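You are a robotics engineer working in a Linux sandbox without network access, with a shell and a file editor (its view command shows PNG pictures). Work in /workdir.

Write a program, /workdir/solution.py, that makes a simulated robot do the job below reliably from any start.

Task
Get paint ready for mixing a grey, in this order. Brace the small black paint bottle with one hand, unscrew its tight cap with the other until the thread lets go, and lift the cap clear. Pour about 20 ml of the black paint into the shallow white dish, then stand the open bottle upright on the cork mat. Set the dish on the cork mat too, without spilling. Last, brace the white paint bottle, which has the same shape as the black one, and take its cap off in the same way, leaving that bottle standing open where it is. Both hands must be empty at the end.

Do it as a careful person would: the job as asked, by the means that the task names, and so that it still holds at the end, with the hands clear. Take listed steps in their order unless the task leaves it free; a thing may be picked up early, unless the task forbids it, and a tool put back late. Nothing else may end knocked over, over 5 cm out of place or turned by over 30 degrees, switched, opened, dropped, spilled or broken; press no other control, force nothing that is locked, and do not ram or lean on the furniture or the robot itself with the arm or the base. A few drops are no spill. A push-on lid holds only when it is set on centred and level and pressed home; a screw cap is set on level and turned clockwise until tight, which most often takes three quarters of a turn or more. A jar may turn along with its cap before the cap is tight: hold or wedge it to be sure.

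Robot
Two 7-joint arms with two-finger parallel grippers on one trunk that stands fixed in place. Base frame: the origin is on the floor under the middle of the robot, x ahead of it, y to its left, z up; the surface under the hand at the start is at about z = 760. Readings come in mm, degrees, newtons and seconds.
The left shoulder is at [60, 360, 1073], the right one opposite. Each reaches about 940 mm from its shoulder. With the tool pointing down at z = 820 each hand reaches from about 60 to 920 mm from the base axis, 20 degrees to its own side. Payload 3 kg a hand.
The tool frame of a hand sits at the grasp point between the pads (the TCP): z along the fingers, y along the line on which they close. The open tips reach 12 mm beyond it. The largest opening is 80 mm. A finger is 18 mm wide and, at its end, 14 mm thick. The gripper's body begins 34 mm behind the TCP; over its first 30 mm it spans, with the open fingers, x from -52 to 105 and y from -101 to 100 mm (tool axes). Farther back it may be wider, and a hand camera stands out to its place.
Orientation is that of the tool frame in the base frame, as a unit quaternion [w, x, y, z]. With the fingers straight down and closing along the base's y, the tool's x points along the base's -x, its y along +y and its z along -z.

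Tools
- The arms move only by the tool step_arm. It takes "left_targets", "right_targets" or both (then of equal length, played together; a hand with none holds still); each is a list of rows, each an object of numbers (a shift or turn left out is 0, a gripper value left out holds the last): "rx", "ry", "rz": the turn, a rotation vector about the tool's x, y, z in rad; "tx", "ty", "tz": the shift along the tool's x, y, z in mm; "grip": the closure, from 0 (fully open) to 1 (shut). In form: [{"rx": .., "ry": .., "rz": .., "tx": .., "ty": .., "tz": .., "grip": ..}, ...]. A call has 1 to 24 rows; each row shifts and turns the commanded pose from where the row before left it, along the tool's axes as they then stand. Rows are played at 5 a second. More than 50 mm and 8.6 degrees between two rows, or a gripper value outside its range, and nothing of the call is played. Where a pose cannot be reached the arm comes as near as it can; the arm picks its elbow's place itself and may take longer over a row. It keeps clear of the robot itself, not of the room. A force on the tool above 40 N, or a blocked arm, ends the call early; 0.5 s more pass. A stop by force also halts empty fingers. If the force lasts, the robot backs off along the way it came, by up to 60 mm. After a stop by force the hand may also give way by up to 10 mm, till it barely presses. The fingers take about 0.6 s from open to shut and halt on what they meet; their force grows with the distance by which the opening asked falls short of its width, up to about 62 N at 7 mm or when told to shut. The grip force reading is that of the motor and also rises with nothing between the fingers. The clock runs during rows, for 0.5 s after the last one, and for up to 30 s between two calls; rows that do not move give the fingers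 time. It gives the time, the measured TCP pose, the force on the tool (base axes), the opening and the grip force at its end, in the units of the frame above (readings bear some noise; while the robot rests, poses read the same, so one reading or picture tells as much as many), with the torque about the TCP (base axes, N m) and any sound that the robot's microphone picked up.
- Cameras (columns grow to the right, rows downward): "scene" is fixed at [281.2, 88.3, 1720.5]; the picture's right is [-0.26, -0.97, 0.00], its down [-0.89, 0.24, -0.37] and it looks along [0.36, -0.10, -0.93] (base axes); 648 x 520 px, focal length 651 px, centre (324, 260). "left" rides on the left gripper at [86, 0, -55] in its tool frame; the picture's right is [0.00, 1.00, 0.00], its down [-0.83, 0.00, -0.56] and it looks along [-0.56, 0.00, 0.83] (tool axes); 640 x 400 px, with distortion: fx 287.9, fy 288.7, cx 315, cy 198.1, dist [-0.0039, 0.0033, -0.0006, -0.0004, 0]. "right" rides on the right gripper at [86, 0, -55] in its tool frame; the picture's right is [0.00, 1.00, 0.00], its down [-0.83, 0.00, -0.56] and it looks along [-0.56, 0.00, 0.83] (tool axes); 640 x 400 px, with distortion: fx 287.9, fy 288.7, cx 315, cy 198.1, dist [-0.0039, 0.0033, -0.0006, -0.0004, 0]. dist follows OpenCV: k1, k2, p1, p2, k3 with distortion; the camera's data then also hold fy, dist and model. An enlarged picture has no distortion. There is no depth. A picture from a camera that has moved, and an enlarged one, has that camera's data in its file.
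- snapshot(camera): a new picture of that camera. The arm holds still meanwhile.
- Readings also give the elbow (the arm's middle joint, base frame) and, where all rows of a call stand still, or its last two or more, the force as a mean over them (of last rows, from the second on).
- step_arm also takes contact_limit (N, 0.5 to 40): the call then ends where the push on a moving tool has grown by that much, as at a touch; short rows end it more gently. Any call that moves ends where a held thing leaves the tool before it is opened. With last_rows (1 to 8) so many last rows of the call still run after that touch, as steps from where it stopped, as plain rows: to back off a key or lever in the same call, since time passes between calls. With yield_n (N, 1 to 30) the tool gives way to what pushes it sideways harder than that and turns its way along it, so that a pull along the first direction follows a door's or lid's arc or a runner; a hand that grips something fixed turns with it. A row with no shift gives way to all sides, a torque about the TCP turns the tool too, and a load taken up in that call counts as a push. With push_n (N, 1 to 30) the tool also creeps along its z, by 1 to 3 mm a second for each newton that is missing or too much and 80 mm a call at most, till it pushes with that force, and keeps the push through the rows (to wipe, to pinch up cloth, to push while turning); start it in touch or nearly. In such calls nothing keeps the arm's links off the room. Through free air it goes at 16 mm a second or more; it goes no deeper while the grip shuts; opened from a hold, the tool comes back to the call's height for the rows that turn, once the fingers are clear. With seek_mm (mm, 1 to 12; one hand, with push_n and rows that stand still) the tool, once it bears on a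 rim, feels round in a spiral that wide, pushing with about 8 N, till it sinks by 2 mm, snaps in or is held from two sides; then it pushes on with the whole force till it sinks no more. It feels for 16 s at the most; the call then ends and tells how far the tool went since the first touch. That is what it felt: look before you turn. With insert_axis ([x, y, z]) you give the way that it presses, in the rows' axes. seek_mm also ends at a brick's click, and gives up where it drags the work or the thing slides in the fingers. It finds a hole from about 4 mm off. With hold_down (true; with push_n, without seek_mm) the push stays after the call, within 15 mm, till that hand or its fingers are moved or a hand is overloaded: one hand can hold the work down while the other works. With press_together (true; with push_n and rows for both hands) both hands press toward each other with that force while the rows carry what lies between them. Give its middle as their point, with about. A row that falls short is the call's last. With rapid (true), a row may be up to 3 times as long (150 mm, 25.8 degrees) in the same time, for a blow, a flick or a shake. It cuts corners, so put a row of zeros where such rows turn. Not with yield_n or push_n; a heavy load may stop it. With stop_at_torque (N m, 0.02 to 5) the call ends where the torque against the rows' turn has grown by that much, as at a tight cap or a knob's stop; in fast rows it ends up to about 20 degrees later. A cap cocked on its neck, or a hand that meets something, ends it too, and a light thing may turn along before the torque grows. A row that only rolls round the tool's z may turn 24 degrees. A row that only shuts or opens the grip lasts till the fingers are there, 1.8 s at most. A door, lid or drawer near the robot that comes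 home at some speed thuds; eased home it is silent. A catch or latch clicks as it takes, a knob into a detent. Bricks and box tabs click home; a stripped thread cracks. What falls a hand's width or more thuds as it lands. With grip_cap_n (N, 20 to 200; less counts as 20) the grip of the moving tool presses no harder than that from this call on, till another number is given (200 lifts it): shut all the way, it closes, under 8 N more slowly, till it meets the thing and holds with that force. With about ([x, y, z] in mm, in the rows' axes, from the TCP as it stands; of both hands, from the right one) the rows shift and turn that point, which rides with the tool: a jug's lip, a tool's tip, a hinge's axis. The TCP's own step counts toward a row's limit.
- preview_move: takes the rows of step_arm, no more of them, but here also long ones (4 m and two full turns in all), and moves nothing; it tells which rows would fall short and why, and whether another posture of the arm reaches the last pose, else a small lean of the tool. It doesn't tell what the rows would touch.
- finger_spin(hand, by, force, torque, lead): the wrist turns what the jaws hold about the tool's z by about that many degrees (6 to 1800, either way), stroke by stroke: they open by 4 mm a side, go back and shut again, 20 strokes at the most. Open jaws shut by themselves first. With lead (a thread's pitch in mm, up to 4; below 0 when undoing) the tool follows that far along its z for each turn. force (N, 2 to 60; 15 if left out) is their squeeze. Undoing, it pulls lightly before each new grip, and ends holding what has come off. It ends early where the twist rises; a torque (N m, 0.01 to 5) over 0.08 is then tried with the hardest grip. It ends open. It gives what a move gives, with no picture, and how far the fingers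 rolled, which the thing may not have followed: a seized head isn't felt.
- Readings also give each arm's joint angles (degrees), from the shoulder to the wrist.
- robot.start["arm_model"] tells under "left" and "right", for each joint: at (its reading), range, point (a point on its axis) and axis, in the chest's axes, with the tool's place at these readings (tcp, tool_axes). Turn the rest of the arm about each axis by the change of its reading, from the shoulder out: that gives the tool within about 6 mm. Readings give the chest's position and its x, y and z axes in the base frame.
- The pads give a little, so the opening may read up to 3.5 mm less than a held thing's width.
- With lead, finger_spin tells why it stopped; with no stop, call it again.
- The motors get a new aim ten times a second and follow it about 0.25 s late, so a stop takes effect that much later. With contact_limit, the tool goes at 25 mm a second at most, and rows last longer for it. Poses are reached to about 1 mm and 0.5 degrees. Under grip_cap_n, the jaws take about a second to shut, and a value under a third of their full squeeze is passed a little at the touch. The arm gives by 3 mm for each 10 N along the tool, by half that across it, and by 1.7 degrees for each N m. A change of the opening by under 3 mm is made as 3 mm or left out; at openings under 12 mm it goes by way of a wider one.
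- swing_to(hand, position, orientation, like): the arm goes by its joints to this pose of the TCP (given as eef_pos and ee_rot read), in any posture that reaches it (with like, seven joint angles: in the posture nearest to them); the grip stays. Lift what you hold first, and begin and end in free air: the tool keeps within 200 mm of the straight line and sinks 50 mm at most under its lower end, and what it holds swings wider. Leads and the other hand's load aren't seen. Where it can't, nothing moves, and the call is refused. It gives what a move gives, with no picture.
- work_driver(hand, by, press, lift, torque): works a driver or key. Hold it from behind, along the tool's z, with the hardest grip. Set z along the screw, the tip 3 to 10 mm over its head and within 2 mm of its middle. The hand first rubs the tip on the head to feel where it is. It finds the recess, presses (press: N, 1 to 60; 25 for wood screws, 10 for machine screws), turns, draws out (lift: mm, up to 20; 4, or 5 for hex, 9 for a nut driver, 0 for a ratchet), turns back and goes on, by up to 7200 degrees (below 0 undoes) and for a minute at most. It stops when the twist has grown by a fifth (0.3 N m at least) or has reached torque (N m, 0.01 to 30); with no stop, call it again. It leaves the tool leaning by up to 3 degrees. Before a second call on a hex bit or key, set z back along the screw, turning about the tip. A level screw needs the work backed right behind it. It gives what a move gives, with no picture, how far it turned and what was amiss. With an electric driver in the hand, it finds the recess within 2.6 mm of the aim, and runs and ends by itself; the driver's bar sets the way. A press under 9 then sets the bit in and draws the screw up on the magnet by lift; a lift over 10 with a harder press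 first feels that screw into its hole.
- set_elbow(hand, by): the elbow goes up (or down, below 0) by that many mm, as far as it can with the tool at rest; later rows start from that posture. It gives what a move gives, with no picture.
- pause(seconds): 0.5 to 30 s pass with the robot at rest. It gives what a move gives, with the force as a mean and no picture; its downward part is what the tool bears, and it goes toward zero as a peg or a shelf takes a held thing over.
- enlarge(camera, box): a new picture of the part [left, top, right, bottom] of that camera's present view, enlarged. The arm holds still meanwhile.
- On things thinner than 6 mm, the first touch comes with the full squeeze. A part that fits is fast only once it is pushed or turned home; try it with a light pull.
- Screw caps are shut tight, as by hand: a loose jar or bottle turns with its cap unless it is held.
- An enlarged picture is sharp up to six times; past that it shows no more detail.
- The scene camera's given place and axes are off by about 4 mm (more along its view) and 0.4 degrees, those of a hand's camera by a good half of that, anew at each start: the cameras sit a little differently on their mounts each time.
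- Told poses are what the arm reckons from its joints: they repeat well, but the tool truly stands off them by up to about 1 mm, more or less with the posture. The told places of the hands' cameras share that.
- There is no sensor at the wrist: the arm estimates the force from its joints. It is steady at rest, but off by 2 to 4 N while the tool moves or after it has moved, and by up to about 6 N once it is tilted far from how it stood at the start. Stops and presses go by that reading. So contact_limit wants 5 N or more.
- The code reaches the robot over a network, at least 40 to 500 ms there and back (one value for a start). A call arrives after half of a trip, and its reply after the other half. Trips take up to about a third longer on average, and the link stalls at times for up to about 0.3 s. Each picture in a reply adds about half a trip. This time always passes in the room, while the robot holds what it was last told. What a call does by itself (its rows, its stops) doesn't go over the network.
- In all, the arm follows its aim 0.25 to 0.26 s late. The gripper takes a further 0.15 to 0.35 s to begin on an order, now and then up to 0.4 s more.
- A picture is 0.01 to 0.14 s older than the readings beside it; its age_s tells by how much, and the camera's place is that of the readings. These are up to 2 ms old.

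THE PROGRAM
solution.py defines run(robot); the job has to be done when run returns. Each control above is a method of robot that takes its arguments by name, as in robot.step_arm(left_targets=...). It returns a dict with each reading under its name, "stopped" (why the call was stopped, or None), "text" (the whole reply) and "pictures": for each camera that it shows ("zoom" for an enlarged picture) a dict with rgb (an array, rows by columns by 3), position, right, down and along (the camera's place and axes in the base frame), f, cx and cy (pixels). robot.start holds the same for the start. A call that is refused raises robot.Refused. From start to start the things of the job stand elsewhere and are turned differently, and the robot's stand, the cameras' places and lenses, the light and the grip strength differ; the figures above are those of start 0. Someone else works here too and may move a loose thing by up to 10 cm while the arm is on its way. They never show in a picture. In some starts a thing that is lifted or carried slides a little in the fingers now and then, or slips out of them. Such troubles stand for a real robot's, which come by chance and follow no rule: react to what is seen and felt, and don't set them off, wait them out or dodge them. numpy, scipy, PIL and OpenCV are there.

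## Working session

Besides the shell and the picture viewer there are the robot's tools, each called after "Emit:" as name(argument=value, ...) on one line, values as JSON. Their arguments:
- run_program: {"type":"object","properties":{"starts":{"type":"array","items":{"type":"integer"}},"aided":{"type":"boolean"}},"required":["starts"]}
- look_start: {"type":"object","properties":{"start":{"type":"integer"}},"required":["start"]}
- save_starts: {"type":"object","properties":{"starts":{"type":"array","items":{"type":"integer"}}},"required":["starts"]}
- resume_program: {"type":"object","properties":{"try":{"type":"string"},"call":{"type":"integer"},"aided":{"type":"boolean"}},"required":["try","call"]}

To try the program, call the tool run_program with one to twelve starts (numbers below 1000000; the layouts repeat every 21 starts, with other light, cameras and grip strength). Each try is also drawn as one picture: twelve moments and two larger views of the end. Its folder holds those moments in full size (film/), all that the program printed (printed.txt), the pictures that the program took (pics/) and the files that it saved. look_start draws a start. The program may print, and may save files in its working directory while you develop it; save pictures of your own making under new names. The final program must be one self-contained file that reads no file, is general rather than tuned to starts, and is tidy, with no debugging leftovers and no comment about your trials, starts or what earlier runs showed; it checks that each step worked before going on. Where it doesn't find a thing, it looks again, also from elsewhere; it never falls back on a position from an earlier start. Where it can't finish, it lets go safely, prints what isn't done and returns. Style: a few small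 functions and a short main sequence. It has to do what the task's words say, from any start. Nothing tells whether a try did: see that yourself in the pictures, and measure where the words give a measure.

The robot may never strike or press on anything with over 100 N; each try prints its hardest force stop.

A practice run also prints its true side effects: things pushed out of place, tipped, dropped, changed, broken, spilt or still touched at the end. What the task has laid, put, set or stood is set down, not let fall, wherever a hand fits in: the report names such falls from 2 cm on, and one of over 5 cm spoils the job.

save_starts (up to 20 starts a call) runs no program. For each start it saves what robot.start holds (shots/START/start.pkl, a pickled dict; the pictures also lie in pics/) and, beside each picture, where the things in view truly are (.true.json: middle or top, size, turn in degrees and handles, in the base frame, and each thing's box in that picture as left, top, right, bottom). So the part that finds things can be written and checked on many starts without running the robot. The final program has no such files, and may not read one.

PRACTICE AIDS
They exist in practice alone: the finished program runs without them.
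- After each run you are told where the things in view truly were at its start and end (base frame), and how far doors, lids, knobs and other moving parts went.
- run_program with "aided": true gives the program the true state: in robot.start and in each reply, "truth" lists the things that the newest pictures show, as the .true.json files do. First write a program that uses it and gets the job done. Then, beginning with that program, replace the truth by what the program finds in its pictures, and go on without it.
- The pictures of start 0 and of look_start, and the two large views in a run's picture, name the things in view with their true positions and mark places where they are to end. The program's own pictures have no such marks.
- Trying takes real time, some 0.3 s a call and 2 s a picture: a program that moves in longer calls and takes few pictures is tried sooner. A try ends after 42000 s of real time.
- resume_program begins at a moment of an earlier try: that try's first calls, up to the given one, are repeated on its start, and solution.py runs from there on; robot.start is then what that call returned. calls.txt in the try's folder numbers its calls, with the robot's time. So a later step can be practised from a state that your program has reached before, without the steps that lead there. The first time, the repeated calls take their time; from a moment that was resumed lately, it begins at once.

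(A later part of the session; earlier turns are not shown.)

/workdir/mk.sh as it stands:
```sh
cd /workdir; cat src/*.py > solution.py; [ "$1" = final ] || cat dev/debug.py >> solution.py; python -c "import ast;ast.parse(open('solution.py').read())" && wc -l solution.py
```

Emit:
run_program(starts=[96,97,98,99,100,101,102,103,104,105,106,107])

```text
start 96: the program ran to its end; ended at 324 s after 217 calls; force stops 0; side effects: none; picture: runs/019_start96/film.png
truly, at the start (base frame, mm): black paint bottle middle [639.0, 270.0, 808.0], turned -4.0 degrees; paint dish middle [658.0, 18.0, 773.0], turned -179.0 degrees; cork piercing mat top [795.0, -85.0, 768.0], turned 90.0 degrees; white paint bottle middle [486.0, -118.0, 808.0], turned -50.0 degrees; lid middle [639.0, 270.0, 852.0], turned -4.0 degrees; lid middle [486.0, -118.0, 852.0], turned -50.0 degrees; black lacing cord middle [760.0, 245.0, 761.0]; punch lever middle [793.0, 80.0, 826.0], turned to -0.0 degrees (shut 0.0, open 24.0); awl middle [818.0, 208.0, 767.0], turned -93.0 degrees; mask cut-out middle [795.0, 345.0, 761.0], turned -180.0 degrees; lever punch middle [802.0, 80.0, 782.0], turned 90.0 degrees; cork piercing mat middle [795.0, -85.0, 764.0], turned 90.0 degrees
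truly, at the end (base frame, mm): black paint bottle middle [778.0, -145.0, 816.0], turned -2.0 degrees; paint dish middle [788.0, -57.0, 781.0], turned -177.0 degrees; cork piercing mat top [795.0, -85.0, 768.0], turned 90.0 degrees; white paint bottle middle [485.0, -119.0, 808.0], turned -47.0 degrees; marker pen cap middle [542.0, 688.0, 877.0], turned 90.0 degrees; marker pen cap middle [527.0, 702.0, 877.0], turned 90.0 degrees; lid middle [612.0, 372.0, 768.0], turned -47.0 degrees; marker pen middle [542.0, 688.0, 827.0], turned 90.0 degrees; marker pen middle [527.0, 702.0, 827.0], turned 90.0 degrees; water spray trigger middle [800.0, -639.0, 940.0], turned to -0.0 degrees (shut 0.0, open 20.0); pen pot middle [550.0, 710.0, 809.0], turned 90.0 degrees; lid middle [544.0, -171.0, 768.0], turned -94.0 degrees; masking tape middle [690.0, -610.0, 773.0], turned 90.0 degrees
truly, parts that move: punch lever turns from 0 (shut) to 24 (open) degrees: -0 at the start, -0 to -0 on the way, -0 at the end; water spray trigger turns from 0 (shut) to 20 (open) degrees: -0 at the start, -0 to -0 on the way, -0 at the end; binder clip handle turns from 0 (shut) to 32 (open) degrees: -0 at the start, -0 to -0 on the way, -0 at the end; punch pin slides from 0 (shut) to 6 (open) mm: -0 at the start, -0 to -0 on the way, -0 at the end
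Poured about 19 ml.

start 97: the program ran to its end; ended at 452 s after 267 calls; force stops 0; side effects: none; picture: runs/019_start97/film.png
truly, at the start (base frame, mm): black paint bottle middle [665.0, 210.0, 808.0], turned -168.0 degrees; paint dish middle [591.0, -269.0, 773.0], turned 145.0 degrees; cork piercing mat top [795.0, -135.0, 768.0], turned 90.0 degrees; white paint bottle middle [501.0, -84.0, 808.0], turned 8.0 degrees; lid middle [665.0, 210.0, 852.0], turned -168.0 degrees; lid middle [501.0, -84.0, 852.0], turned 8.0 degrees; punch lever middle [793.0, 30.0, 826.0], turned to -0.0 degrees (shut 0.0, open 24.0); black lacing cord middle [760.0, 195.0, 761.0]; blank tag middle [835.0, -450.0, 761.0], turned 90.0 degrees; water spray trigger middle [800.0, -689.0, 940.0], turned to -0.0 degrees (shut 0.0, open 20.0); lid middle [921.0, -237.0, 818.0], turned -120.0 degrees
truly, at the end (base frame, mm): black paint bottle middle [800.0, -194.0, 816.0], turned 135.0 degrees; paint dish middle [801.0, -107.0, 781.0], turned 152.0 degrees; cork piercing mat top [795.0, -135.0, 768.0], turned 90.0 degrees; white paint bottle middle [500.0, -83.0, 808.0], turned 12.0 degrees; marker pen cap middle [542.0, 638.0, 877.0], turned 90.0 degrees; marker pen cap middle [527.0, 652.0, 877.0], turned 90.0 degrees; marker pen middle [542.0, 638.0, 827.0], turned 90.0 degrees; marker pen middle [527.0, 652.0, 827.0], turned 90.0 degrees; pen pot middle [550.0, 660.0, 809.0], turned 90.0 degrees; ball of twine middle [680.0, 650.0, 795.0], turned 90.0 degrees
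truly, parts that move: punch lever turns from 0 (shut) to 24 (open) degrees: -0 at the start, -0 to -0 on the way, -0 at the end; water spray trigger turns from 0 (shut) to 20 (open) degrees: -0 at the start, -0 to -0 on the way, -0 at the end; binder clip handle turns from 0 (shut) to 32 (open) degrees: -0 at the start, -0 to -0 on the way, -0 at the end; punch pin slides from 0 (shut) to 6 (open) mm: -0 at the start, -0 to -0 on the way, -0 at the end
Planning anew: there is no way to carry the black bottle
Poured about 20 ml.
  return fnb._ureduce(a, func=_nanmedian, keepdims=keepdims,

start 98: the program ran to its end; ended at 362 s after 207 calls; force stops 0; side effects: none; picture: runs/019_start98/film.png
truly, at the start (base frame, mm): black paint bottle middle [548.0, 344.0, 808.0], turned -147.0 degrees; paint dish middle [636.0, 85.0, 773.0], turned -50.0 degrees; cork piercing mat top [795.0, -35.0, 768.0], turned 90.0 degrees; white paint bottle middle [560.0, -221.0, 808.0], turned 146.0 degrees; lid middle [560.0, -221.0, 852.0], turned 146.0 degrees; lid middle [548.0, 344.0, 852.0], turned -147.0 degrees; black lacing cord middle [760.0, 296.0, 761.0]; cork piercing mat middle [795.0, -35.0, 764.0], turned 90.0 degrees; blank tag middle [835.0, -350.0, 761.0], turned 90.0 degrees; mask cut-out middle [795.0, 395.0, 761.0], turned -180.0 degrees; punch lever middle [793.0, 130.0, 826.0], turned to -0.0 degrees (shut 0.0, open 24.0); awl middle [817.0, 258.0, 767.0], turned -93.0 degrees; lid middle [921.0, -136.0, 818.0], turned -120.0 degrees; medium jar middle [921.0, -136.0, 790.0], turned -120.0 degrees; binder clip handle middle [858.0, -436.0, 775.0], turned to -0.0 degrees (shut 0.0, open 32.0); sponge middle [800.0, -500.0, 776.0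]
truly, at the end (base frame, mm): black paint bottle middle [784.0, -95.0, 816.0], turned 171.0 degrees; paint dish middle [791.0, -1.0, 781.0], turned -44.0 degrees; cork piercing mat top [795.0, -35.0, 768.0], turned 90.0 degrees; white paint bottle middle [561.0, -220.0, 808.0], turned 146.0 degrees; lid middle [651.0, 391.0, 768.0], turned 175.0 degrees; marker pen cap middle [542.0, 738.0, 877.0], turned 90.0 degrees; marker pen cap middle [527.0, 752.0, 877.0], turned 90.0 degrees; water spray trigger middle [800.0, -589.0, 940.0], turned to -0.0 degrees (shut 0.0, open 20.0); lid middle [621.0, -282.0, 768.0], turned 97.0 degrees; masking tape middle [690.0, -560.0, 773.0], turned 90.0 degrees; marker pen middle [542.0, 738.0, 827.0], turned 90.0 degrees; marker pen middle [527.0, 752.0, 827.0], turned 90.0 degrees
truly, parts that move: punch lever turns from 0 (shut) to 24 (open) degrees: -0 at the start, -0 to -0 on the way, -0 at the end; binder clip handle turns from 0 (shut) to 32 (open) degrees: -0 at the start, -0 to -0 on the way, -0 at the end; water spray trigger turns from 0 (shut) to 20 (open) degrees: -0 at the start, -0 to -0 on the way, -0 at the end; punch pin slides from 0 (shut) to 6 (open) mm: -0 at the start, -0 to -0 on the way, -0 at the end
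Poured about 19 ml.
  return fnb._ureduce(a, func=_nanmedian, keepdims=keepdims,

start 99: the program ran to its end; ended at 417 s after 268 calls; force stops 0; side effects: none; picture: runs/019_start99/film.png
truly, at the start (base frame, mm): black paint bottle middle [541.0, 103.0, 808.0], turned 178.0 degrees; paint dish middle [635.0, 231.0, 773.0], turned 173.0 degrees; cork piercing mat top [795.0, -85.0, 768.0], turned 90.0 degrees; white paint bottle middle [492.0, -356.0, 808.0], turned -29.0 degrees; lid middle [492.0, -356.0, 852.0], turned -29.0 degrees; lid middle [541.0, 103.0, 852.0], turned 178.0 degrees; black lacing cord middle [760.0, 246.0, 761.0]; punch lever middle [793.0, 80.0, 826.0], turned to -0.0 degrees (shut 0.0, open 24.0); blank tag middle [835.0, -400.0, 761.0], turned 90.0 degrees; awl middle [817.0, 208.0, 767.0], turned -93.0 degrees; water spray trigger middle [800.0, -639.0, 940.0], turned to -0.0 degrees (shut 0.0, open 20.0); mask cut-out middle [795.0, 345.0, 761.0], turned -180.0 degrees; sponge middle [800.0, -550.0, 776.0]; masking tape middle [690.0, -610.0, 773.0], turned 90.0 degrees; binder clip handle middle [858.0, -486.0, 775.0], turned to -0.0 degrees (shut 0.0, open 32.0); binder clip middle [860.0, -490.0, 768.0], turned 120.0 degrees
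truly, at the end (base frame, mm): black paint bottle middle [774.0, -27.0, 816.0], turned 133.0 degrees; paint dish middle [795.0, -126.0, 781.0], turned 144.0 degrees; cork piercing mat top [795.0, -85.0, 768.0], turned 90.0 degrees; white paint bottle middle [493.0, -356.0, 808.0], turned -30.0 degrees; lid middle [531.0, -443.0, 768.0], turned -72.0 degrees; marker pen cap middle [542.0, 688.0, 877.0], turned 90.0 degrees; marker pen cap middle [527.0, 702.0, 877.0], turned 90.0 degrees; lid middle [599.0, 415.0, 768.0], turned 138.0 degrees; marker pen middle [542.0, 688.0, 827.0], turned 90.0 degrees; marker pen middle [527.0, 702.0, 827.0], turned 90.0 degrees; water spray trigger middle [800.0, -639.0, 940.0], turned to -0.0 degrees (shut 0.0, open 20.0); pen pot middle [550.0, 710.0, 809.0], turned 90.0 degrees; masking tape middle [690.0, -610.0, 773.0], turned 90.0 degrees
truly, parts that move: punch lever turns from 0 (shut) to 24 (open) degrees: -0 at the start, -0 to -0 on the way, -0 at the end; water spray trigger turns from 0 (shut) to 20 (open) degrees: -0 at the start, -0 to -0 on the way, -0 at the end; binder clip handle turns from 0 (shut) to 32 (open) degrees: -0 at the start, -0 to -0 on the way, -0 at the end; punch pin slides from 0 (shut) to 6 (open) mm: -0 at the start, -0 to -0 on the way, -0 at the end
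Poured about 21 ml.
  return fnb._ureduce(a, func=_nanmedian, keepdims=keepdims,
Planning anew: the dish slipped out

start 100: the program ran to its end; ended at 397 s after 251 calls; force stops 1, the hardest at 40 N; side effects: none; picture: runs/019_start100/film.png
truly, at the start (base frame, mm): black paint bottle middle [457.0, 144.0, 808.0], turned -137.0 degrees; paint dish middle [547.0, 2.0, 773.0], turned 156.0 degrees; cork piercing mat top [695.0, -135.0, 768.0], turned 90.0 degrees; white paint bottle middle [590.0, -327.0, 808.0], turned 99.0 degrees; lid middle [590.0, -327.0, 852.0], turned 99.0 degrees; punch lever middle [693.0, 30.0, 826.0], turned to -0.0 degrees (shut 0.0, open 24.0); lid middle [457.0, 144.0, 852.0], turned -137.0 degrees; awl middle [718.0, 158.0, 767.0], turned -93.0 degrees; black lacing cord middle [660.0, 195.0, 761.0]; lever punch middle [702.0, 30.0, 782.0], turned 90.0 degrees; mask cut-out middle [695.0, 295.0, 761.0], turned -180.0 degrees; cork piercing mat middle [695.0, -135.0, 764.0], turned 90.0 degrees; rinse jar middle [820.0, 334.0, 813.0], turned 90.0 degrees; long eyelash yarn middle [843.0, 179.0, 761.0]; plastic card middle [836.0, 251.0, 767.0], turned 90.0 degrees; paint palette middle [850.0, 226.0, 765.0], turned 90.0 degrees
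truly, at the end (base frame, mm): black paint bottle middle [678.0, -79.0, 816.0], turned -162.0 degrees; paint dish middle [693.0, -166.0, 781.0], turned 140.0 degrees; cork piercing mat top [695.0, -135.0, 768.0], turned 90.0 degrees; white paint bottle middle [590.0, -326.0, 808.0], turned 99.0 degrees; marker pen cap middle [442.0, 638.0, 877.0], turned 90.0 degrees; marker pen cap middle [427.0, 652.0, 877.0], turned 90.0 degrees; lid middle [554.0, -430.0, 768.0], turned 46.0 degrees; marker pen middle [442.0, 638.0, 827.0], turned 90.0 degrees; marker pen middle [427.0, 652.0, 827.0], turned 90.0 degrees; water spray trigger middle [700.0, -689.0, 940.0], turned to -0.0 degrees (shut 0.0, open 20.0); pen pot middle [450.0, 660.0, 809.0], turned 90.0 degrees; ball of twine middle [580.0, 650.0, 795.0], turned 90.0 degrees; masking tape middle [590.0, -660.0, 773.0], turned 90.0 degrees; mask cut-out middle [695.0, 295.0, 761.0], turned -180.0 degrees; sponge middle [700.0, -600.0, 776.0]; blank tag middle [735.0, -450.0, 761.0], turned 90.0 degrees
truly, parts that move: punch lever turns from 0 (shut) to 24 (open) degrees: -0 at the start, -0 to -0 on the way, -0 at the end; binder clip handle turns from 0 (shut) to 32 (open) degrees: -0 at the start, -0 to -0 on the way, -0 at the end; water spray trigger turns from 0 (shut) to 20 (open) degrees: -0 at the start, -0 to -0 on the way, -0 at the end; punch pin slides from 0 (shut) to 6 (open) mm: -0 at the start, -0 to -0 on the way, -0 at the end
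Poured about 20 ml.

start 101: the program ran to its end; ended at 420 s after 255 calls; force stops 0; side effects: none; picture: runs/019_start101/film.png
truly, at the start (base frame, mm): black paint bottle middle [605.0, 358.0, 808.0], turned -102.0 degrees; paint dish middle [508.0, -48.0, 773.0], turned -174.0 degrees; cork piercing mat top [745.0, -85.0, 768.0], turned 90.0 degrees; white paint bottle middle [527.0, -367.0, 808.0], turned 36.0 degrees; lid middle [527.0, -367.0, 852.0], turned 36.0 degrees; lid middle [605.0, 358.0, 852.0], turned -102.0 degrees; blank tag middle [785.0, -400.0, 761.0], turned 90.0 degrees; punch lever middle [743.0, 80.0, 826.0], turned to -0.0 degrees (shut 0.0, open 24.0); lid middle [871.0, -186.0, 818.0], turned -120.0 degrees; black lacing cord middle [710.0, 246.0, 761.0]; cork piercing mat middle [745.0, -85.0, 764.0], turned 90.0 degrees; binder clip handle middle [808.0, -486.0, 775.0], turned to -0.0 degrees (shut 0.0, open 32.0); awl middle [767.0, 208.0, 767.0], turned -93.0 degrees; medium jar middle [871.0, -186.0, 790.0], turned -120.0 degrees; binder clip middle [810.0, -490.0, 768.0], turned 120.0 degrees; sponge middle [750.0, -550.0, 776.0]
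truly, at the end (base frame, mm): black paint bottle middle [731.0, -152.0, 816.0], turned 179.0 degrees; paint dish middle [745.0, -59.0, 781.0], turned -177.0 degrees; cork piercing mat top [745.0, -85.0, 768.0], turned 90.0 degrees; white paint bottle middle [527.0, -367.0, 808.0], turned 35.0 degrees; marker pen cap middle [492.0, 688.0, 877.0], turned 90.0 degrees; marker pen cap middle [477.0, 702.0, 877.0], turned 90.0 degrees; lid middle [601.0, -347.0, 768.0], turned -5.0 degrees; water spray trigger middle [750.0, -639.0, 940.0], turned to -0.0 degrees (shut 0.0, open 20.0); marker pen middle [492.0, 688.0, 827.0], turned 90.0 degrees; marker pen middle [477.0, 702.0, 827.0], turned 90.0 degrees; lid middle [478.0, 206.0, 768.0], turned 136.0 degrees; pen pot middle [500.0, 710.0, 809.0], turned 90.0 degrees; masking tape middle [640.0, -610.0, 773.0], turned 90.0 degrees; ball of twine middle [630.0, 700.0, 795.0], turned 90.0 degrees
truly, parts that move: punch lever turns from 0 (shut) to 24 (open) degrees: -0 at the start, -0 to -0 on the way, -0 at the end; binder clip handle turns from 0 (shut) to 32 (open) degrees: -0 at the start, -0 to -0 on the way, -0 at the end; punch pin slides from 0 (shut) to 6 (open) mm: -0 at the start, -0 to -0 on the way, -0 at the end; water spray trigger turns from 0 (shut) to 20 (open) degrees: -0 at the start, -0 to -0 on the way, -0 at the end
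Poured about 20 ml.
  return fnb._ureduce(a, func=_nanmedian, keepdims=keepdims,

start 102: the program ran to its end; ended at 493 s after 299 calls; force stops 0; side effects: none; picture: runs/019_start102/film.png
truly, at the start (base frame, mm): black paint bottle middle [614.0, 149.0, 808.0], turned 126.0 degrees; paint dish middle [565.0, -264.0, 773.0], turned 105.0 degrees; cork piercing mat top [745.0, -135.0, 768.0], turned 90.0 degrees; white paint bottle middle [511.0, -137.0, 808.0], turned 55.0 degrees; lid middle [511.0, -137.0, 852.0], turned 55.0 degrees; lid middle [614.0, 149.0, 852.0], turned 126.0 degrees; cork piercing mat middle [745.0, -135.0, 764.0], turned 90.0 degrees; lid middle [871.0, -237.0, 818.0], turned -120.0 degrees; medium jar middle [871.0, -237.0, 790.0], turned -120.0 degrees; blank tag middle [785.0, -450.0, 761.0], turned 90.0 degrees; black lacing cord middle [710.0, 195.0, 761.0]; punch lever middle [743.0, 30.0, 826.0], turned to -0.0 degrees (shut 0.0, open 24.0); mask cut-out middle [745.0, 295.0, 761.0], turned -180.0 degrees; awl middle [768.0, 158.0, 767.0], turned -93.0 degrees; shallow paint pot middle [907.0, -269.0, 768.0], turned 90.0 degrees; brick stencil middle [913.0, -208.0, 760.0], its own corners [[966.0, -261.0, 760.0], [987.0, -210.0, 760.0], [860.0, -156.0, 760.0], [839.0, -207.0, 760.0]], 100% lying open
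truly, at the end (base frame, mm): black paint bottle middle [741.0, -195.0, 816.0], turned -149.0 degrees; paint dish middle [742.0, -114.0, 781.0], turned 103.0 degrees; cork piercing mat top [745.0, -135.0, 768.0], turned 90.0 degrees; white paint bottle middle [511.0, -137.0, 808.0], turned 57.0 degrees; marker pen cap middle [492.0, 638.0, 877.0], turned 90.0 degrees; marker pen cap middle [477.0, 652.0, 877.0], turned 90.0 degrees; marker pen middle [492.0, 638.0, 827.0], turned 90.0 degrees; marker pen middle [477.0, 652.0, 827.0], turned 90.0 degrees; pen pot middle [500.0, 660.0, 809.0], turned 90.0 degrees; water spray trigger middle [750.0, -689.0, 940.0], turned to -0.0 degrees (shut 0.0, open 20.0); ball of twine middle [630.0, 650.0, 795.0], turned 90.0 degrees; lid middle [545.0, -206.0, 768.0], turned 4.0 degrees; masking tape middle [640.0, -660.0, 773.0], turned 90.0 degrees
truly, parts that move: punch lever turns from 0 (shut) to 24 (open) degrees: -0 at the start, -0 to -0 on the way, -0 at the end; binder clip handle turns from 0 (shut) to 32 (open) degrees: -0 at the start, -0 to -0 on the way, -0 at the end; punch pin slides from 0 (shut) to 6 (open) mm: -0 at the start, -0 to -0 on the way, -0 at the end; water spray trigger turns from 0 (shut) to 20 (open) degrees: -0 at the start, -0 to -0 on the way, -0 at the end
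Planning anew: there is no way to carry the black bottle
Poured about 18 ml.

start 103: the program ran to its end; ended at 449 s after 249 calls; force stops 0; side effects: none; picture: runs/019_start103/film.png
truly, at the start (base frame, mm): black paint bottle middle [469.0, 222.0, 808.0], turned 62.0 degrees; paint dish middle [483.0, -6.0, 773.0], turned 63.0 degrees; cork piercing mat top [695.0, -85.0, 768.0], turned 90.0 degrees; white paint bottle middle [514.0, -121.0, 808.0], turned -38.0 degrees; lid middle [469.0, 222.0, 852.0], turned 62.0 degrees; lid middle [514.0, -121.0, 852.0], turned -38.0 degrees; lid middle [821.0, -186.0, 818.0], turned -120.0 degrees; black lacing cord middle [660.0, 246.0, 761.0]; mask cut-out middle [695.0, 345.0, 761.0], turned -180.0 degrees; medium jar middle [821.0, -186.0, 790.0], turned -120.0 degrees; awl middle [717.0, 208.0, 767.0], turned -93.0 degrees; punch lever middle [693.0, 80.0, 826.0], turned to -0.0 degrees (shut 0.0, open 24.0); cork piercing mat middle [695.0, -85.0, 764.0], turned 90.0 degrees; blank tag middle [735.0, -400.0, 761.0], turned 90.0 degrees; shallow paint pot middle [857.0, -219.0, 768.0], turned 90.0 degrees; brick stencil middle [863.0, -158.0, 760.0], its own corners [[916.0, -210.0, 760.0], [937.0, -160.0, 760.0], [810.0, -106.0, 760.0], [789.0, -156.0, 760.0]], 100% lying open
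truly, at the end (base frame, mm): black paint bottle middle [686.0, -144.0, 816.0], turned 11.0 degrees; paint dish middle [699.0, -72.0, 781.0], turned 57.0 degrees; cork piercing mat top [695.0, -85.0, 768.0], turned 90.0 degrees; white paint bottle middle [514.0, -120.0, 808.0], turned -38.0 degrees; marker pen cap middle [442.0, 688.0, 877.0], turned 90.0 degrees; water spray trigger middle [700.0, -639.0, 940.0], turned to -0.0 degrees (shut 0.0, open 20.0); marker pen cap middle [427.0, 702.0, 877.0], turned 90.0 degrees; lid middle [572.0, -327.0, 768.0], turned -78.0 degrees; marker pen middle [442.0, 688.0, 827.0], turned 90.0 degrees; masking tape middle [590.0, -610.0, 773.0], turned 90.0 degrees; marker pen middle [427.0, 702.0, 827.0], turned 90.0 degrees; pen pot middle [450.0, 710.0, 809.0], turned 90.0 degrees; sponge middle [700.0, -550.0, 776.0]; mask cut-out middle [695.0, 345.0, 761.0], turned -180.0 degrees; water spray middle [700.0, -670.0, 873.0], turned -90.0 degrees; ball of twine middle [580.0, 700.0, 795.0], turned 90.0 degrees
truly, parts that move: punch lever turns from 0 (shut) to 24 (open) degrees: -0 at the start, -0 to -0 on the way, -0 at the end; punch pin slides from 0 (shut) to 6 (open) mm: -0 at the start, -0 to -0 on the way, -0 at the end; binder clip handle turns from 0 (shut) to 32 (open) degrees: -0 at the start, -0 to -0 on the way, -0 at the end; water spray trigger turns from 0 (shut) to 20 (open) degrees: -0 at the start, -0 to -0 on the way, -0 at the end
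Poured about 20 ml.

start 104: the program ran to its end; ended at 404 s after 241 calls; force stops 0; side effects: none; picture: runs/019_start104/film.png
truly, at the start (base frame, mm): black paint bottle middle [576.0, 341.0, 808.0], turned -2.0 degrees; paint dish middle [652.0, -24.0, 773.0], turned 72.0 degrees; cork piercing mat top [795.0, -35.0, 768.0], turned 90.0 degrees; white paint bottle middle [656.0, -154.0, 808.0], turned -168.0 degrees; lid middle [576.0, 341.0, 852.0], turned -2.0 degrees; lid middle [656.0, -154.0, 852.0], turned -168.0 degrees; black lacing cord middle [760.0, 295.0, 761.0]; punch lever middle [793.0, 130.0, 826.0], turned to -0.0 degrees (shut 0.0, open 24.0); mask cut-out middle [795.0, 395.0, 761.0], turned -180.0 degrees; awl middle [818.0, 258.0, 767.0], turned -93.0 degrees; lever punch middle [802.0, 130.0, 782.0], turned 90.0 degrees; cork piercing mat middle [795.0, -35.0, 764.0], turned 90.0 degrees; blank tag middle [835.0, -350.0, 761.0], turned 90.0 degrees
truly, at the end (base frame, mm): black paint bottle middle [779.0, 35.0, 816.0], turned -79.0 degrees; paint dish middle [796.0, -68.0, 781.0], turned 93.0 degrees; cork piercing mat top [795.0, -35.0, 768.0], turned 90.0 degrees; white paint bottle middle [656.0, -154.0, 808.0], turned -169.0 degrees; lid middle [633.0, 417.0, 768.0], turned -41.0 degrees; marker pen cap middle [542.0, 738.0, 877.0], turned 90.0 degrees; marker pen cap middle [527.0, 752.0, 877.0], turned 90.0 degrees; water spray trigger middle [800.0, -589.0, 940.0], turned to -0.0 degrees (shut 0.0, open 20.0); lid middle [643.0, -280.0, 768.0], turned 152.0 degrees; masking tape middle [690.0, -560.0, 773.0], turned 90.0 degrees; marker pen middle [542.0, 738.0, 827.0], turned 90.0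 degrees; marker pen middle [527.0, 752.0, 827.0], turned 90.0 degrees
truly, parts that move: punch lever turns from 0 (shut) to 24 (open) degrees: -0 at the start, -0 to -0 on the way, -0 at the end; water spray trigger turns from 0 (shut) to 20 (open) degrees: -0 at the start, -0 to -0 on the way, -0 at the end; binder clip handle turns from 0 (shut) to 32 (open) degrees: -0 at the start, -0 to -0 on the way, -0 at the end; punch pin slides from 0 (shut) to 6 (open) mm: -0 at the start, -0 to -0 on the way, -0 at the end
Poured about 19 ml.
  return fnb._ureduce(a, func=_nanmedian, keepdims=keepdims,

start 105: the program ran to its end; ended at 387 s after 237 calls; force stops 0; side effects: none; picture: runs/019_start105/film.png
truly, at the start (base frame, mm): black paint bottle middle [657.0, 270.0, 808.0], turned 141.0 degrees; paint dish middle [598.0, 156.0, 773.0], turned 6.0 degrees; cork piercing mat top [745.0, -35.0, 768.0], turned 90.0 degrees; white paint bottle middle [579.0, -191.0, 808.0], turned 122.0 degrees; lid middle [579.0, -191.0, 852.0], turned 122.0 degrees; lid middle [657.0, 270.0, 852.0], turned 141.0 degrees; black lacing cord middle [710.0, 296.0, 761.0]; punch lever middle [743.0, 130.0, 826.0], turned to -0.0 degrees (shut 0.0, open 24.0); cork piercing mat middle [745.0, -35.0, 764.0], turned 90.0 degrees; awl middle [767.0, 258.0, 767.0], turned -93.0 degrees; mask cut-out middle [745.0, 395.0, 761.0], turned -180.0 degrees; lid middle [871.0, -136.0, 818.0], turned -120.0 degrees; lever punch middle [752.0, 130.0, 782.0], turned 90.0 degrees; medium jar middle [871.0, -136.0, 790.0], turned -120.0 degrees; rinse jar middle [869.0, 435.0, 813.0], turned 90.0 degrees; blank tag middle [785.0, -350.0, 761.0], turned 90.0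 degrees
truly, at the end (base frame, mm): black paint bottle middle [738.0, -92.0, 816.0], turned 98.0 degrees; paint dish middle [754.0, 5.0, 781.0], turned 8.0 degrees; cork piercing mat top [745.0, -35.0, 768.0], turned 90.0 degrees; white paint bottle middle [579.0, -192.0, 808.0], turned 123.0 degrees; water spray trigger middle [750.0, -589.0, 940.0], turned to -0.0 degrees (shut 0.0, open 20.0); marker pen cap middle [492.0, 738.0, 877.0], turned 90.0 degrees; marker pen cap middle [477.0, 752.0, 877.0], turned 90.0 degrees; masking tape middle [640.0, -560.0, 773.0], turned 90.0 degrees; lid middle [622.0, -289.0, 768.0], turned 80.0 degrees; marker pen middle [492.0, 738.0, 827.0], turned 90.0 degrees; water spray middle [750.0, -620.0, 873.0], turned -90.0 degrees; marker pen middle [477.0, 752.0, 827.0], turned 90.0 degrees; sponge middle [750.0, -500.0, 776.0]; black lacing cord middle [710.0, 296.0, 761.0]
truly, parts that move: punch lever turns from 0 (shut) to 24 (open) degrees: -0 at the start, -0 to -0 on the way, -0 at the end; binder clip handle turns from 0 (shut) to 32 (open) degrees: -0 at the start, -0 to -0 on the way, -0 at the end; water spray trigger turns from 0 (shut) to 20 (open) degrees: -0 at the start, -0 to -0 on the way, -0 at the end; punch pin slides from 0 (shut) to 6 (open) mm: -0 at the start, -0 to -0 on the way, -0 at the end
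Poured about 20 ml.
  return fnb._ureduce(a, func=_nanmedian, keepdims=keepdims,

start 106: the program ran to its end; ended at 347 s after 234 calls; force stops 0; side effects: none; picture: runs/019_start106/film.png
truly, at the start (base frame, mm): black paint bottle middle [598.0, -86.0, 808.0], turned -137.0 degrees; paint dish middle [468.0, -205.0, 773.0], turned -63.0 degrees; cork piercing mat top [745.0, -85.0, 768.0], turned 90.0 degrees; white paint bottle middle [458.0, -42.0, 808.0], turned 65.0 degrees; punch lever middle [743.0, 80.0, 826.0], turned to -0.0 degrees (shut 0.0, open 24.0); black lacing cord middle [710.0, 246.0, 761.0]; lever punch middle [752.0, 80.0, 782.0], turned 90.0 degrees; awl middle [767.0, 208.0, 767.0], turned -93.0 degrees; lid middle [598.0, -86.0, 852.0], turned -137.0 degrees; lid middle [458.0, -42.0, 852.0], turned 65.0 degrees; mask cut-out middle [745.0, 345.0, 761.0], turned -180.0 degrees; long eyelash yarn middle [893.0, 230.0, 761.0]; cork piercing mat middle [745.0, -85.0, 764.0], turned 90.0 degrees; plastic card middle [886.0, 301.0, 767.0], turned 90.0 degrees; cord offcut middle [915.0, 207.0, 761.0]; rinse jar middle [869.0, 385.0, 813.0], turned 90.0 degrees
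truly, at the end (base frame, mm): black paint bottle middle [733.0, -148.0, 816.0], turned -155.0 degrees; paint dish middle [746.0, -50.0, 781.0], turned -70.0 degrees; cork piercing mat top [745.0, -85.0, 768.0], turned 90.0 degrees; white paint bottle middle [459.0, -41.0, 808.0], turned 64.0 degrees; marker pen cap middle [492.0, 688.0, 877.0], turned 90.0 degrees; marker pen cap middle [477.0, 702.0, 877.0], turned 90.0 degrees; water spray trigger middle [750.0, -639.0, 940.0], turned to -0.0 degrees (shut 0.0, open 20.0); lid middle [548.0, 263.0, 768.0], turned 36.0 degrees; marker pen middle [492.0, 688.0, 827.0], turned 90.0 degrees; marker pen middle [477.0, 702.0, 827.0], turned 90.0 degrees; pen pot middle [500.0, 710.0, 809.0], turned 90.0 degrees; masking tape middle [640.0, -610.0, 773.0], turned 90.0 degrees; ball of twine middle [630.0, 700.0, 795.0], turned 90.0 degrees
truly, parts that move: punch lever turns from 0 (shut) to 24 (open) degrees: -0 at the start, -0 to -0 on the way, -0 at the end; binder clip handle turns from 0 (shut) to 32 (open) degrees: -0 at the start, -0 to -0 on the way, -0 at the end; water spray trigger turns from 0 (shut) to 20 (open) degrees: -0 at the start, -0 to -0 on the way, -0 at the end; punch pin slides from 0 (shut) to 6 (open) mm: -0 at the start, -0 to -0 on the way, -0 at the end
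Poured about 20 ml.

start 107: the program ran to its end; ended at 460 s after 258 calls; force stops 0; side effects: none; picture: runs/019_start107/film.png
truly, at the start (base frame, mm): black paint bottle middle [590.0, 173.0, 808.0], turned 128.0 degrees; paint dish middle [399.0, -150.0, 773.0], turned 87.0 degrees; cork piercing mat top [695.0, -135.0, 768.0], turned 90.0 degrees; white paint bottle middle [578.0, -272.0, 808.0], turned 59.0 degrees; lid middle [590.0, 173.0, 852.0], turned 128.0 degrees; lid middle [578.0, -272.0, 852.0], turned 59.0 degrees; black lacing cord middle [660.0, 196.0, 761.0]; punch lever middle [693.0, 30.0, 826.0], turned to -0.0 degrees (shut 0.0, open 24.0); awl middle [718.0, 158.0, 767.0], turned -93.0 degrees; mask cut-out middle [695.0, 295.0, 761.0], turned -180.0 degrees; lever punch middle [702.0, 30.0, 782.0], turned 90.0 degrees; cork piercing mat middle [695.0, -135.0, 764.0], turned 90.0 degrees; rinse jar middle [819.0, 335.0, 813.0], turned 90.0 degrees; plastic card middle [836.0, 251.0, 767.0], turned 90.0 degrees; long eyelash yarn middle [843.0, 180.0, 761.0]; lid middle [821.0, -236.0, 818.0], turned -120.0 degrees
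truly, at the end (base frame, mm): black paint bottle middle [678.0, -199.0, 816.0], turned 94.0 degrees; paint dish middle [690.0, -93.0, 781.0], turned 84.0 degrees; cork piercing mat top [695.0, -135.0, 768.0], turned 90.0 degrees; white paint bottle middle [578.0, -272.0, 808.0], turned 63.0 degrees; marker pen cap middle [442.0, 638.0, 877.0], turned 90.0 degrees; marker pen cap middle [427.0, 652.0, 877.0], turned 90.0 degrees; lid middle [550.0, -432.0, 768.0], turned 9.0 degrees; marker pen middle [442.0, 638.0, 827.0], turned 90.0 degrees; marker pen middle [427.0, 652.0, 827.0], turned 90.0 degrees; water spray trigger middle [700.0, -689.0, 940.0], turned to -0.0 degrees (shut 0.0, open 20.0); pen pot middle [450.0, 660.0, 809.0], turned 90.0 degrees; ball of twine middle [580.0, 650.0, 795.0], turned 90.0 degrees; masking tape middle [590.0, -660.0, 773.0], turned 90.0 degrees; mask cut-out middle [695.0, 295.0, 761.0], turned -180.0 degrees; sponge middle [700.0, -600.0, 776.0]; blank tag middle [735.0, -450.0, 761.0], turned 90.0 degrees
truly, parts that move: punch lever turns from 0 (shut) to 24 (open) degrees: -0 at the start, -0 to -0 on the way, -0 at the end; binder clip handle turns from 0 (shut) to 32 (open) degrees: -0 at the start, -0 to -0 on the way, -0 at the end; water spray trigger turns from 0 (shut) to 20 (open) degrees: -0 at the start, -0 to -0 on the way, -0 at the end; punch pin slides from 0 (shut) to 6 (open) mm: -0 at the start, -0 to -0 on the way, -0 at the end
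Poured about 19 ml.
```

```bash
cd /workdir/runs; ls 019_start100 019_start100/film; ls 019_start100/pics | wc -l; head -5 019_start100/calls.txt | cut -c1-250; grep -n -i "stop\|40" 019_start100/calls.txt | grep -i "stop\|limit" | cut -c1-260
```

```text
019_start100:
calls.txt
film
film.png
pics
printed.txt
solution.py

019_start100/film:
00_0s.png
01_39s.png
02_53s.png
03_88s.png
04_121s.png
05_160s.png
06_191s.png
07_254s.png
08_292s.png
09_341s.png
10_379s.png
11_397s.png
190
1 2.7 s swing_to
2 4.5 s swing_to
3 5.8 s step_arm
4 8.1 s swing_to
5 8.2 s snapshot
```

View /workdir/runs/019_start100/film.png

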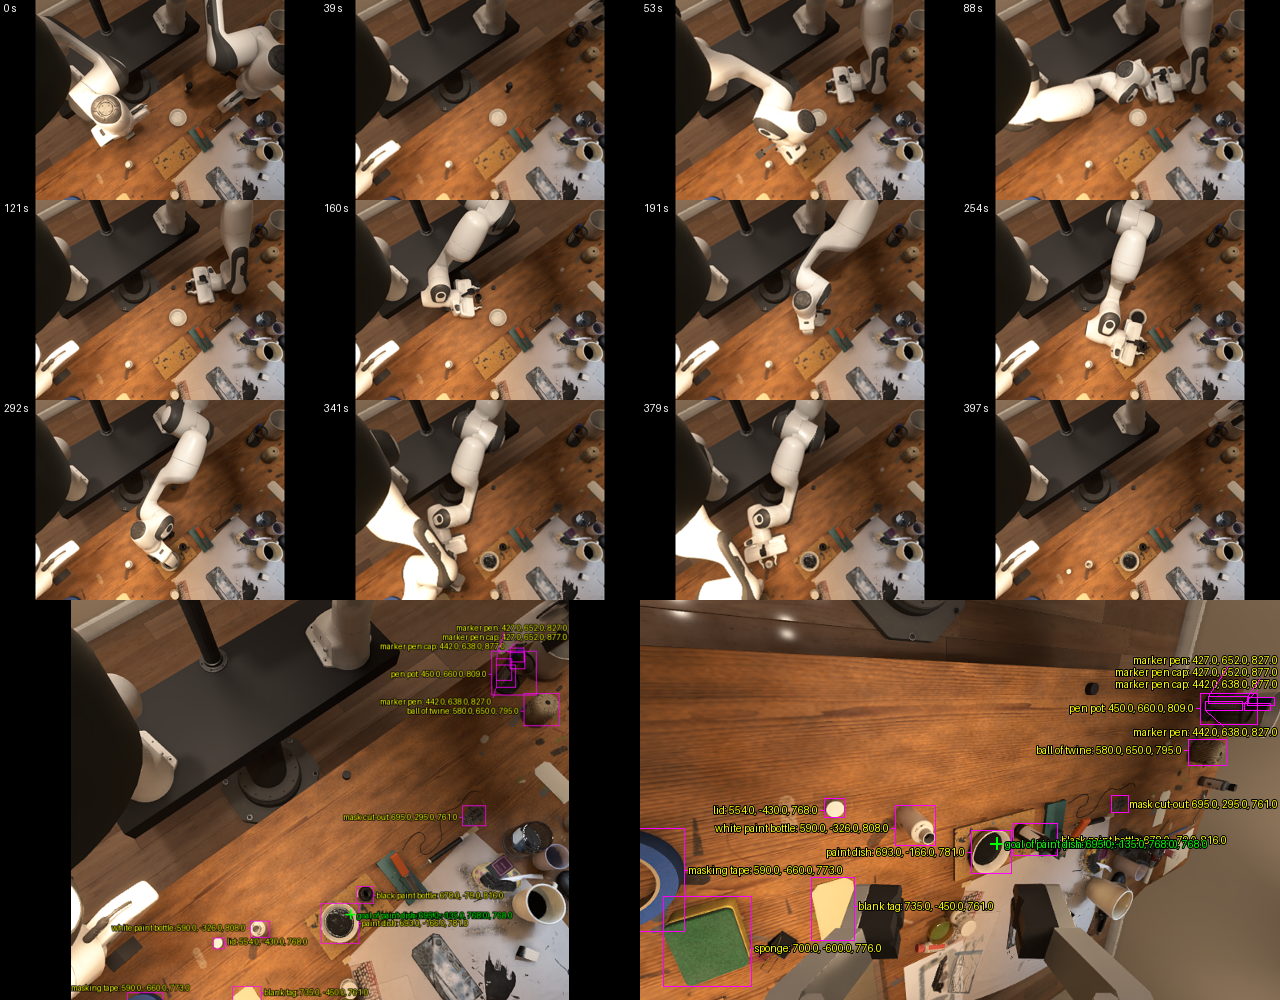

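```bash
cd /workdir; cp solution.py /tmp/final_019.py; bash mk.sh
```

```text
1357 solution.py
```

Emit:
run_program(starts=[100])

```text
start 100: the program ran to its end; ended at 400 s after 252 calls; force stops 0; side effects: none; picture: runs/020_start100/film.png
truly, at the start (base frame, mm): black paint bottle middle [457.0, 144.0, 808.0], turned -137.0 degrees; paint dish middle [547.0, 2.0, 773.0], turned 156.0 degrees; cork piercing mat top [695.0, -135.0, 768.0], turned 90.0 degrees; white paint bottle middle [590.0, -327.0, 808.0], turned 99.0 degrees; lid middle [590.0, -327.0, 852.0], turned 99.0 degrees; punch lever middle [693.0, 30.0, 826.0], turned to -0.0 degrees (shut 0.0, open 24.0); lid middle [457.0, 144.0, 852.0], turned -137.0 degrees; awl middle [718.0, 158.0, 767.0], turned -93.0 degrees; black lacing cord middle [660.0, 195.0, 761.0]; lever punch middle [702.0, 30.0, 782.0], turned 90.0 degrees; mask cut-out middle [695.0, 295.0, 761.0], turned -180.0 degrees; cork piercing mat middle [695.0, -135.0, 764.0], turned 90.0 degrees; rinse jar middle [820.0, 334.0, 813.0], turned 90.0 degrees; long eyelash yarn middle [843.0, 179.0, 761.0]; plastic card middle [836.0, 251.0, 767.0], turned 90.0 degrees; paint palette middle [850.0, 226.0, 765.0], turned 90.0 degrees
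truly, at the end (base frame, mm): black paint bottle middle [679.0, -78.0, 816.0], turned -164.0 degrees; paint dish middle [692.0, -172.0, 781.0], turned 148.0 degrees; cork piercing mat top [695.0, -135.0, 768.0], turned 90.0 degrees; white paint bottle middle [591.0, -326.0, 808.0], turned 99.0 degrees; marker pen cap middle [442.0, 638.0, 877.0], turned 90.0 degrees; marker pen cap middle [427.0, 652.0, 877.0], turned 90.0 degrees; lid middle [552.0, -455.0, 768.0], turned 46.0 degrees; marker pen middle [442.0, 638.0, 827.0], turned 90.0 degrees; marker pen middle [427.0, 652.0, 827.0], turned 90.0 degrees; water spray trigger middle [700.0, -689.0, 940.0], turned to -0.0 degrees (shut 0.0, open 20.0); pen pot middle [450.0, 660.0, 809.0], turned 90.0 degrees; ball of twine middle [580.0, 650.0, 795.0], turned 90.0 degrees; masking tape middle [590.0, -660.0, 773.0], turned 90.0 degrees; sponge middle [700.0, -600.0, 776.0]; mask cut-out middle [695.0, 295.0, 761.0], turned -180.0 degrees; blank tag middle [735.0, -450.0, 761.0], turned 90.0 degrees
truly, parts that move: punch lever turns from 0 (shut) to 24 (open) degrees: -0 at the start, -0 to -0 on the way, -0 at the end; binder clip handle turns from 0 (shut) to 32 (open) degrees: -0 at the start, -0 to -0 on the way, -0 at the end; water spray trigger turns from 0 (shut) to 20 (open) degrees: -0 at the start, -0 to -0 on the way, -0 at the end; punch pin slides from 0 (shut) to 6 (open) mm: -0 at the start, -0 to -0 on the way, -0 at the end
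Poured about 20 ml.
calls 252 time 399.4
```

```bash
cd /workdir/runs; python - <<'E'
def rd(r):
    L=[l.split() for l in open(r+'/calls.txt')]; t=[0]+[float(l[1]) for l in L]
    return [(int(l[0]),l[3],round(t[i+1]-t[i],1)) for i,l in enumerate(L)]
a,b=rd('019_start100'),rd('020_start100')
import difflib
for tag,i1,i2,j1,j2 in difflib.SequenceMatcher(None,[x[1] for x in a],[x[1] for x in b],autojunk=False).get_opcodes():
    if tag!='equal': print(tag,a[i1:i2],b[j1:j2])
    else:
        for x,y in zip(a[i1:i2],b[j1:j2]):
            if abs(x[2]-y[2])>.45: print('  ',x,y)
E
grep -v "\] plan \| look " 020_start100/log.txt | sed 's/ q \[[^]]*\]//' | cut -c1-140 | grep "contact\| 3  1.0 "
```

```text
   (1, 'swing_to', 2.7) (1, 'swing_to', 1.9)
   (10, 'step_arm', 2.3) (10, 'step_arm', 1.5)
   (18, 'step_arm', 10.5) (18, 'step_arm', 9.6)
   (19, 'swing_to', 2.3) (19, 'swing_to', 2.9)
   (70, 'step_arm', 14.4) (70, 'step_arm', 13.4)
   (74, 'swing_to', 2.2) (74, 'swing_to', 3.0)
   (75, 'step_arm', 4.8) (75, 'step_arm', 5.4)
   (90, 'step_arm', 3.3) (90, 'step_arm', 2.8)
   (105, 'step_arm', 1.8) (105, 'step_arm', 1.2)
   (147, 'step_arm', 3.8) (147, 'step_arm', 4.6)
   (151, 'step_arm', 3.7) (151, 'step_arm', 4.2)
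   (153, 'step_arm', 2.5) (153, 'step_arm', 3.3)
insert [] [(154, 'step_arm', 1.1), (155, 'step_arm', 2.2)]
delete [(190, 'swing_to', 1.8)] []
   (192, 'swing_to', 1.5) (193, 'swing_to', 2.0)
   (196, 'step_arm', 3.9) (197, 'step_arm', 2.6)
   (200, 'swing_to', 1.5) (201, 'swing_to', 2.2)
   (221, 'step_arm', 1.6) (222, 'step_arm', 2.1)
   (246, 'swing_to', 2.3) (247, 'swing_to', 1.8)
   (248, 'swing_to', 1.8) (249, 'swing_to', 2.4)
[31 48s]    step_arm l 3  1.0 [456.4, 144.3, 812.9] F [1.8, 0.9, 3.9] gap 33.1  
[37 59s]    step_arm r 3  1.0 [456.9, 144.0, 857.9] F [0.0, 0.1, -1.0] gap 22.5  
[41 67s]    step_arm r 3  1.0 [456.9, 143.9, 858.2] F [0.5, 2.2, -0.7] gap 22.7  
[45 75s]    step_arm r 3  1.0 [455.6, 143.9, 859.8] F [-1.3, 2.9, -1.0] gap 22.3  
[49 83s]    step_arm r 3  1.0 [455.5, 143.2, 860.0] F [-0.9, 1.7, -0.5] gap 22.5  
[53 91s]    step_arm r 3  1.0 [455.5, 143.1, 860.7] F [-0.8, 1.6, 0.1] gap 22.7  
[57 98s]    step_arm r 3  1.0 [455.3, 142.9, 860.9] F [-0.3, 1.4, -1.5] gap 22.5  
[59 104s]    step_arm r 10 {'contact_limit': 9}  [455.5, 143.0, 875.4] F [0.7, -0.2, -1.5] gap 22.5  
[62 111s]    step_arm r 13 {'contact_limit': 6}  [396.0, 89.0, 775.3] F [0.7, 0.4, -0.1] gap 22.5 stopped in row 10 (right hand): the force 
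[71 137s]    step_arm l 13 {'contact_limit': 6}  [407.6, -21.4, 812.6] F [1.7, 2.8, 3.7] gap 33.1 stopped in row 12 (left hand): the force o
[89 162s]    step_arm l 3  1.0 [408.5, -19.7, 815.1] F [0.7, 2.2, -3.5] gap 33.8  
[153 254s]    step_arm l 13 {'contact_limit': 6}  [608.0, -108.6, 815.4] F [2.0, 1.2, 0.0] gap 33.7 stopped in row 12 (left hand): the force
[159 261s]    step_arm l 9 {'contact_limit': 6}  [679.6, -76.6, 823.5] F [3.0, 2.4, 0.3] gap 33.7 stopped in row 8 (left hand): the force on
[182 286s]    step_arm r 3  1.0 [501.7, 0.9, 785.3] F [1.1, 1.0, 0.6] gap 4.1  
[189 297s]    step_arm r 9 {'contact_limit': 6}  [646.8, -166.3, 793.3] F [-1.1, 1.4, -1.1] gap 4.1 stopped in row 7 (right hand): the force
[213 326s]    step_arm l 3  1.0 [589.5, -326.3, 813.1] F [2.3, 1.6, 1.9] gap 34.0  
[218 336s]    step_arm r 3  1.0 [589.5, -326.8, 858.0] F [2.3, 1.3, 0.4] gap 22.7  
[222 345s]    step_arm r 3  1.0 [589.9, -327.1, 859.4] F [1.8, -0.1, 0.1] gap 22.3  
[226 355s]    step_arm r 3  1.0 [590.4, -327.2, 860.1] F [1.3, 1.4, -2.5] gap 22.7  
[230 364s]    step_arm r 3  1.0 [590.7, -328.0, 861.2] F [0.9, 1.1, -0.5] gap 22.5  
[232 370s]    step_arm r 10 {'contact_limit': 9}  [590.6, -327.5, 876.1] F [-0.1, 1.5, -1.4] gap 22.5  
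[235 379s]    step_arm r 13 {'contact_limit': 6}  [552.3, -457.0, 775.6] F [-0.1, 0.6, -0.2] gap 22.5 stopped in row 11 (right hand): the fo
```

```bash
cd /workdir; ls; ls src; wc -l src/*.py; cat mk.sh; ls runs | tail -20
```

```text
dev
mk.sh
pics
runs
shots
solution.py
src
start0
tab.py
tab2.py
a_head.py
b_arm.py
c_see.py
d_things.py
e_rig.py
f_plan.py
g_look.py
h_act.py
i_pour.py
j_main.py
  100 src/a_head.py
   96 src/b_arm.py
  149 src/c_see.py
  152 src/d_things.py
   98 src/e_rig.py
  289 src/f_plan.py
  116 src/g_look.py
  207 src/h_act.py
   43 src/i_pour.py
   56 src/j_main.py
 1306 total
cd /workdir; cat src/*.py > solution.py; [ "$1" = final ] || cat dev/debug.py >> solution.py; python -c "import ast;ast.parse(open('solution.py').read())" && wc -l solution.py
017_start72
017_start73
017_start74
017_start79
018_start6
018_start8
018_start9
019_start100
019_start101
019_start102
019_start103
019_start104
019_start105
019_start106
019_start107
019_start96
019_start97
019_start98
019_start99
020_start100
```

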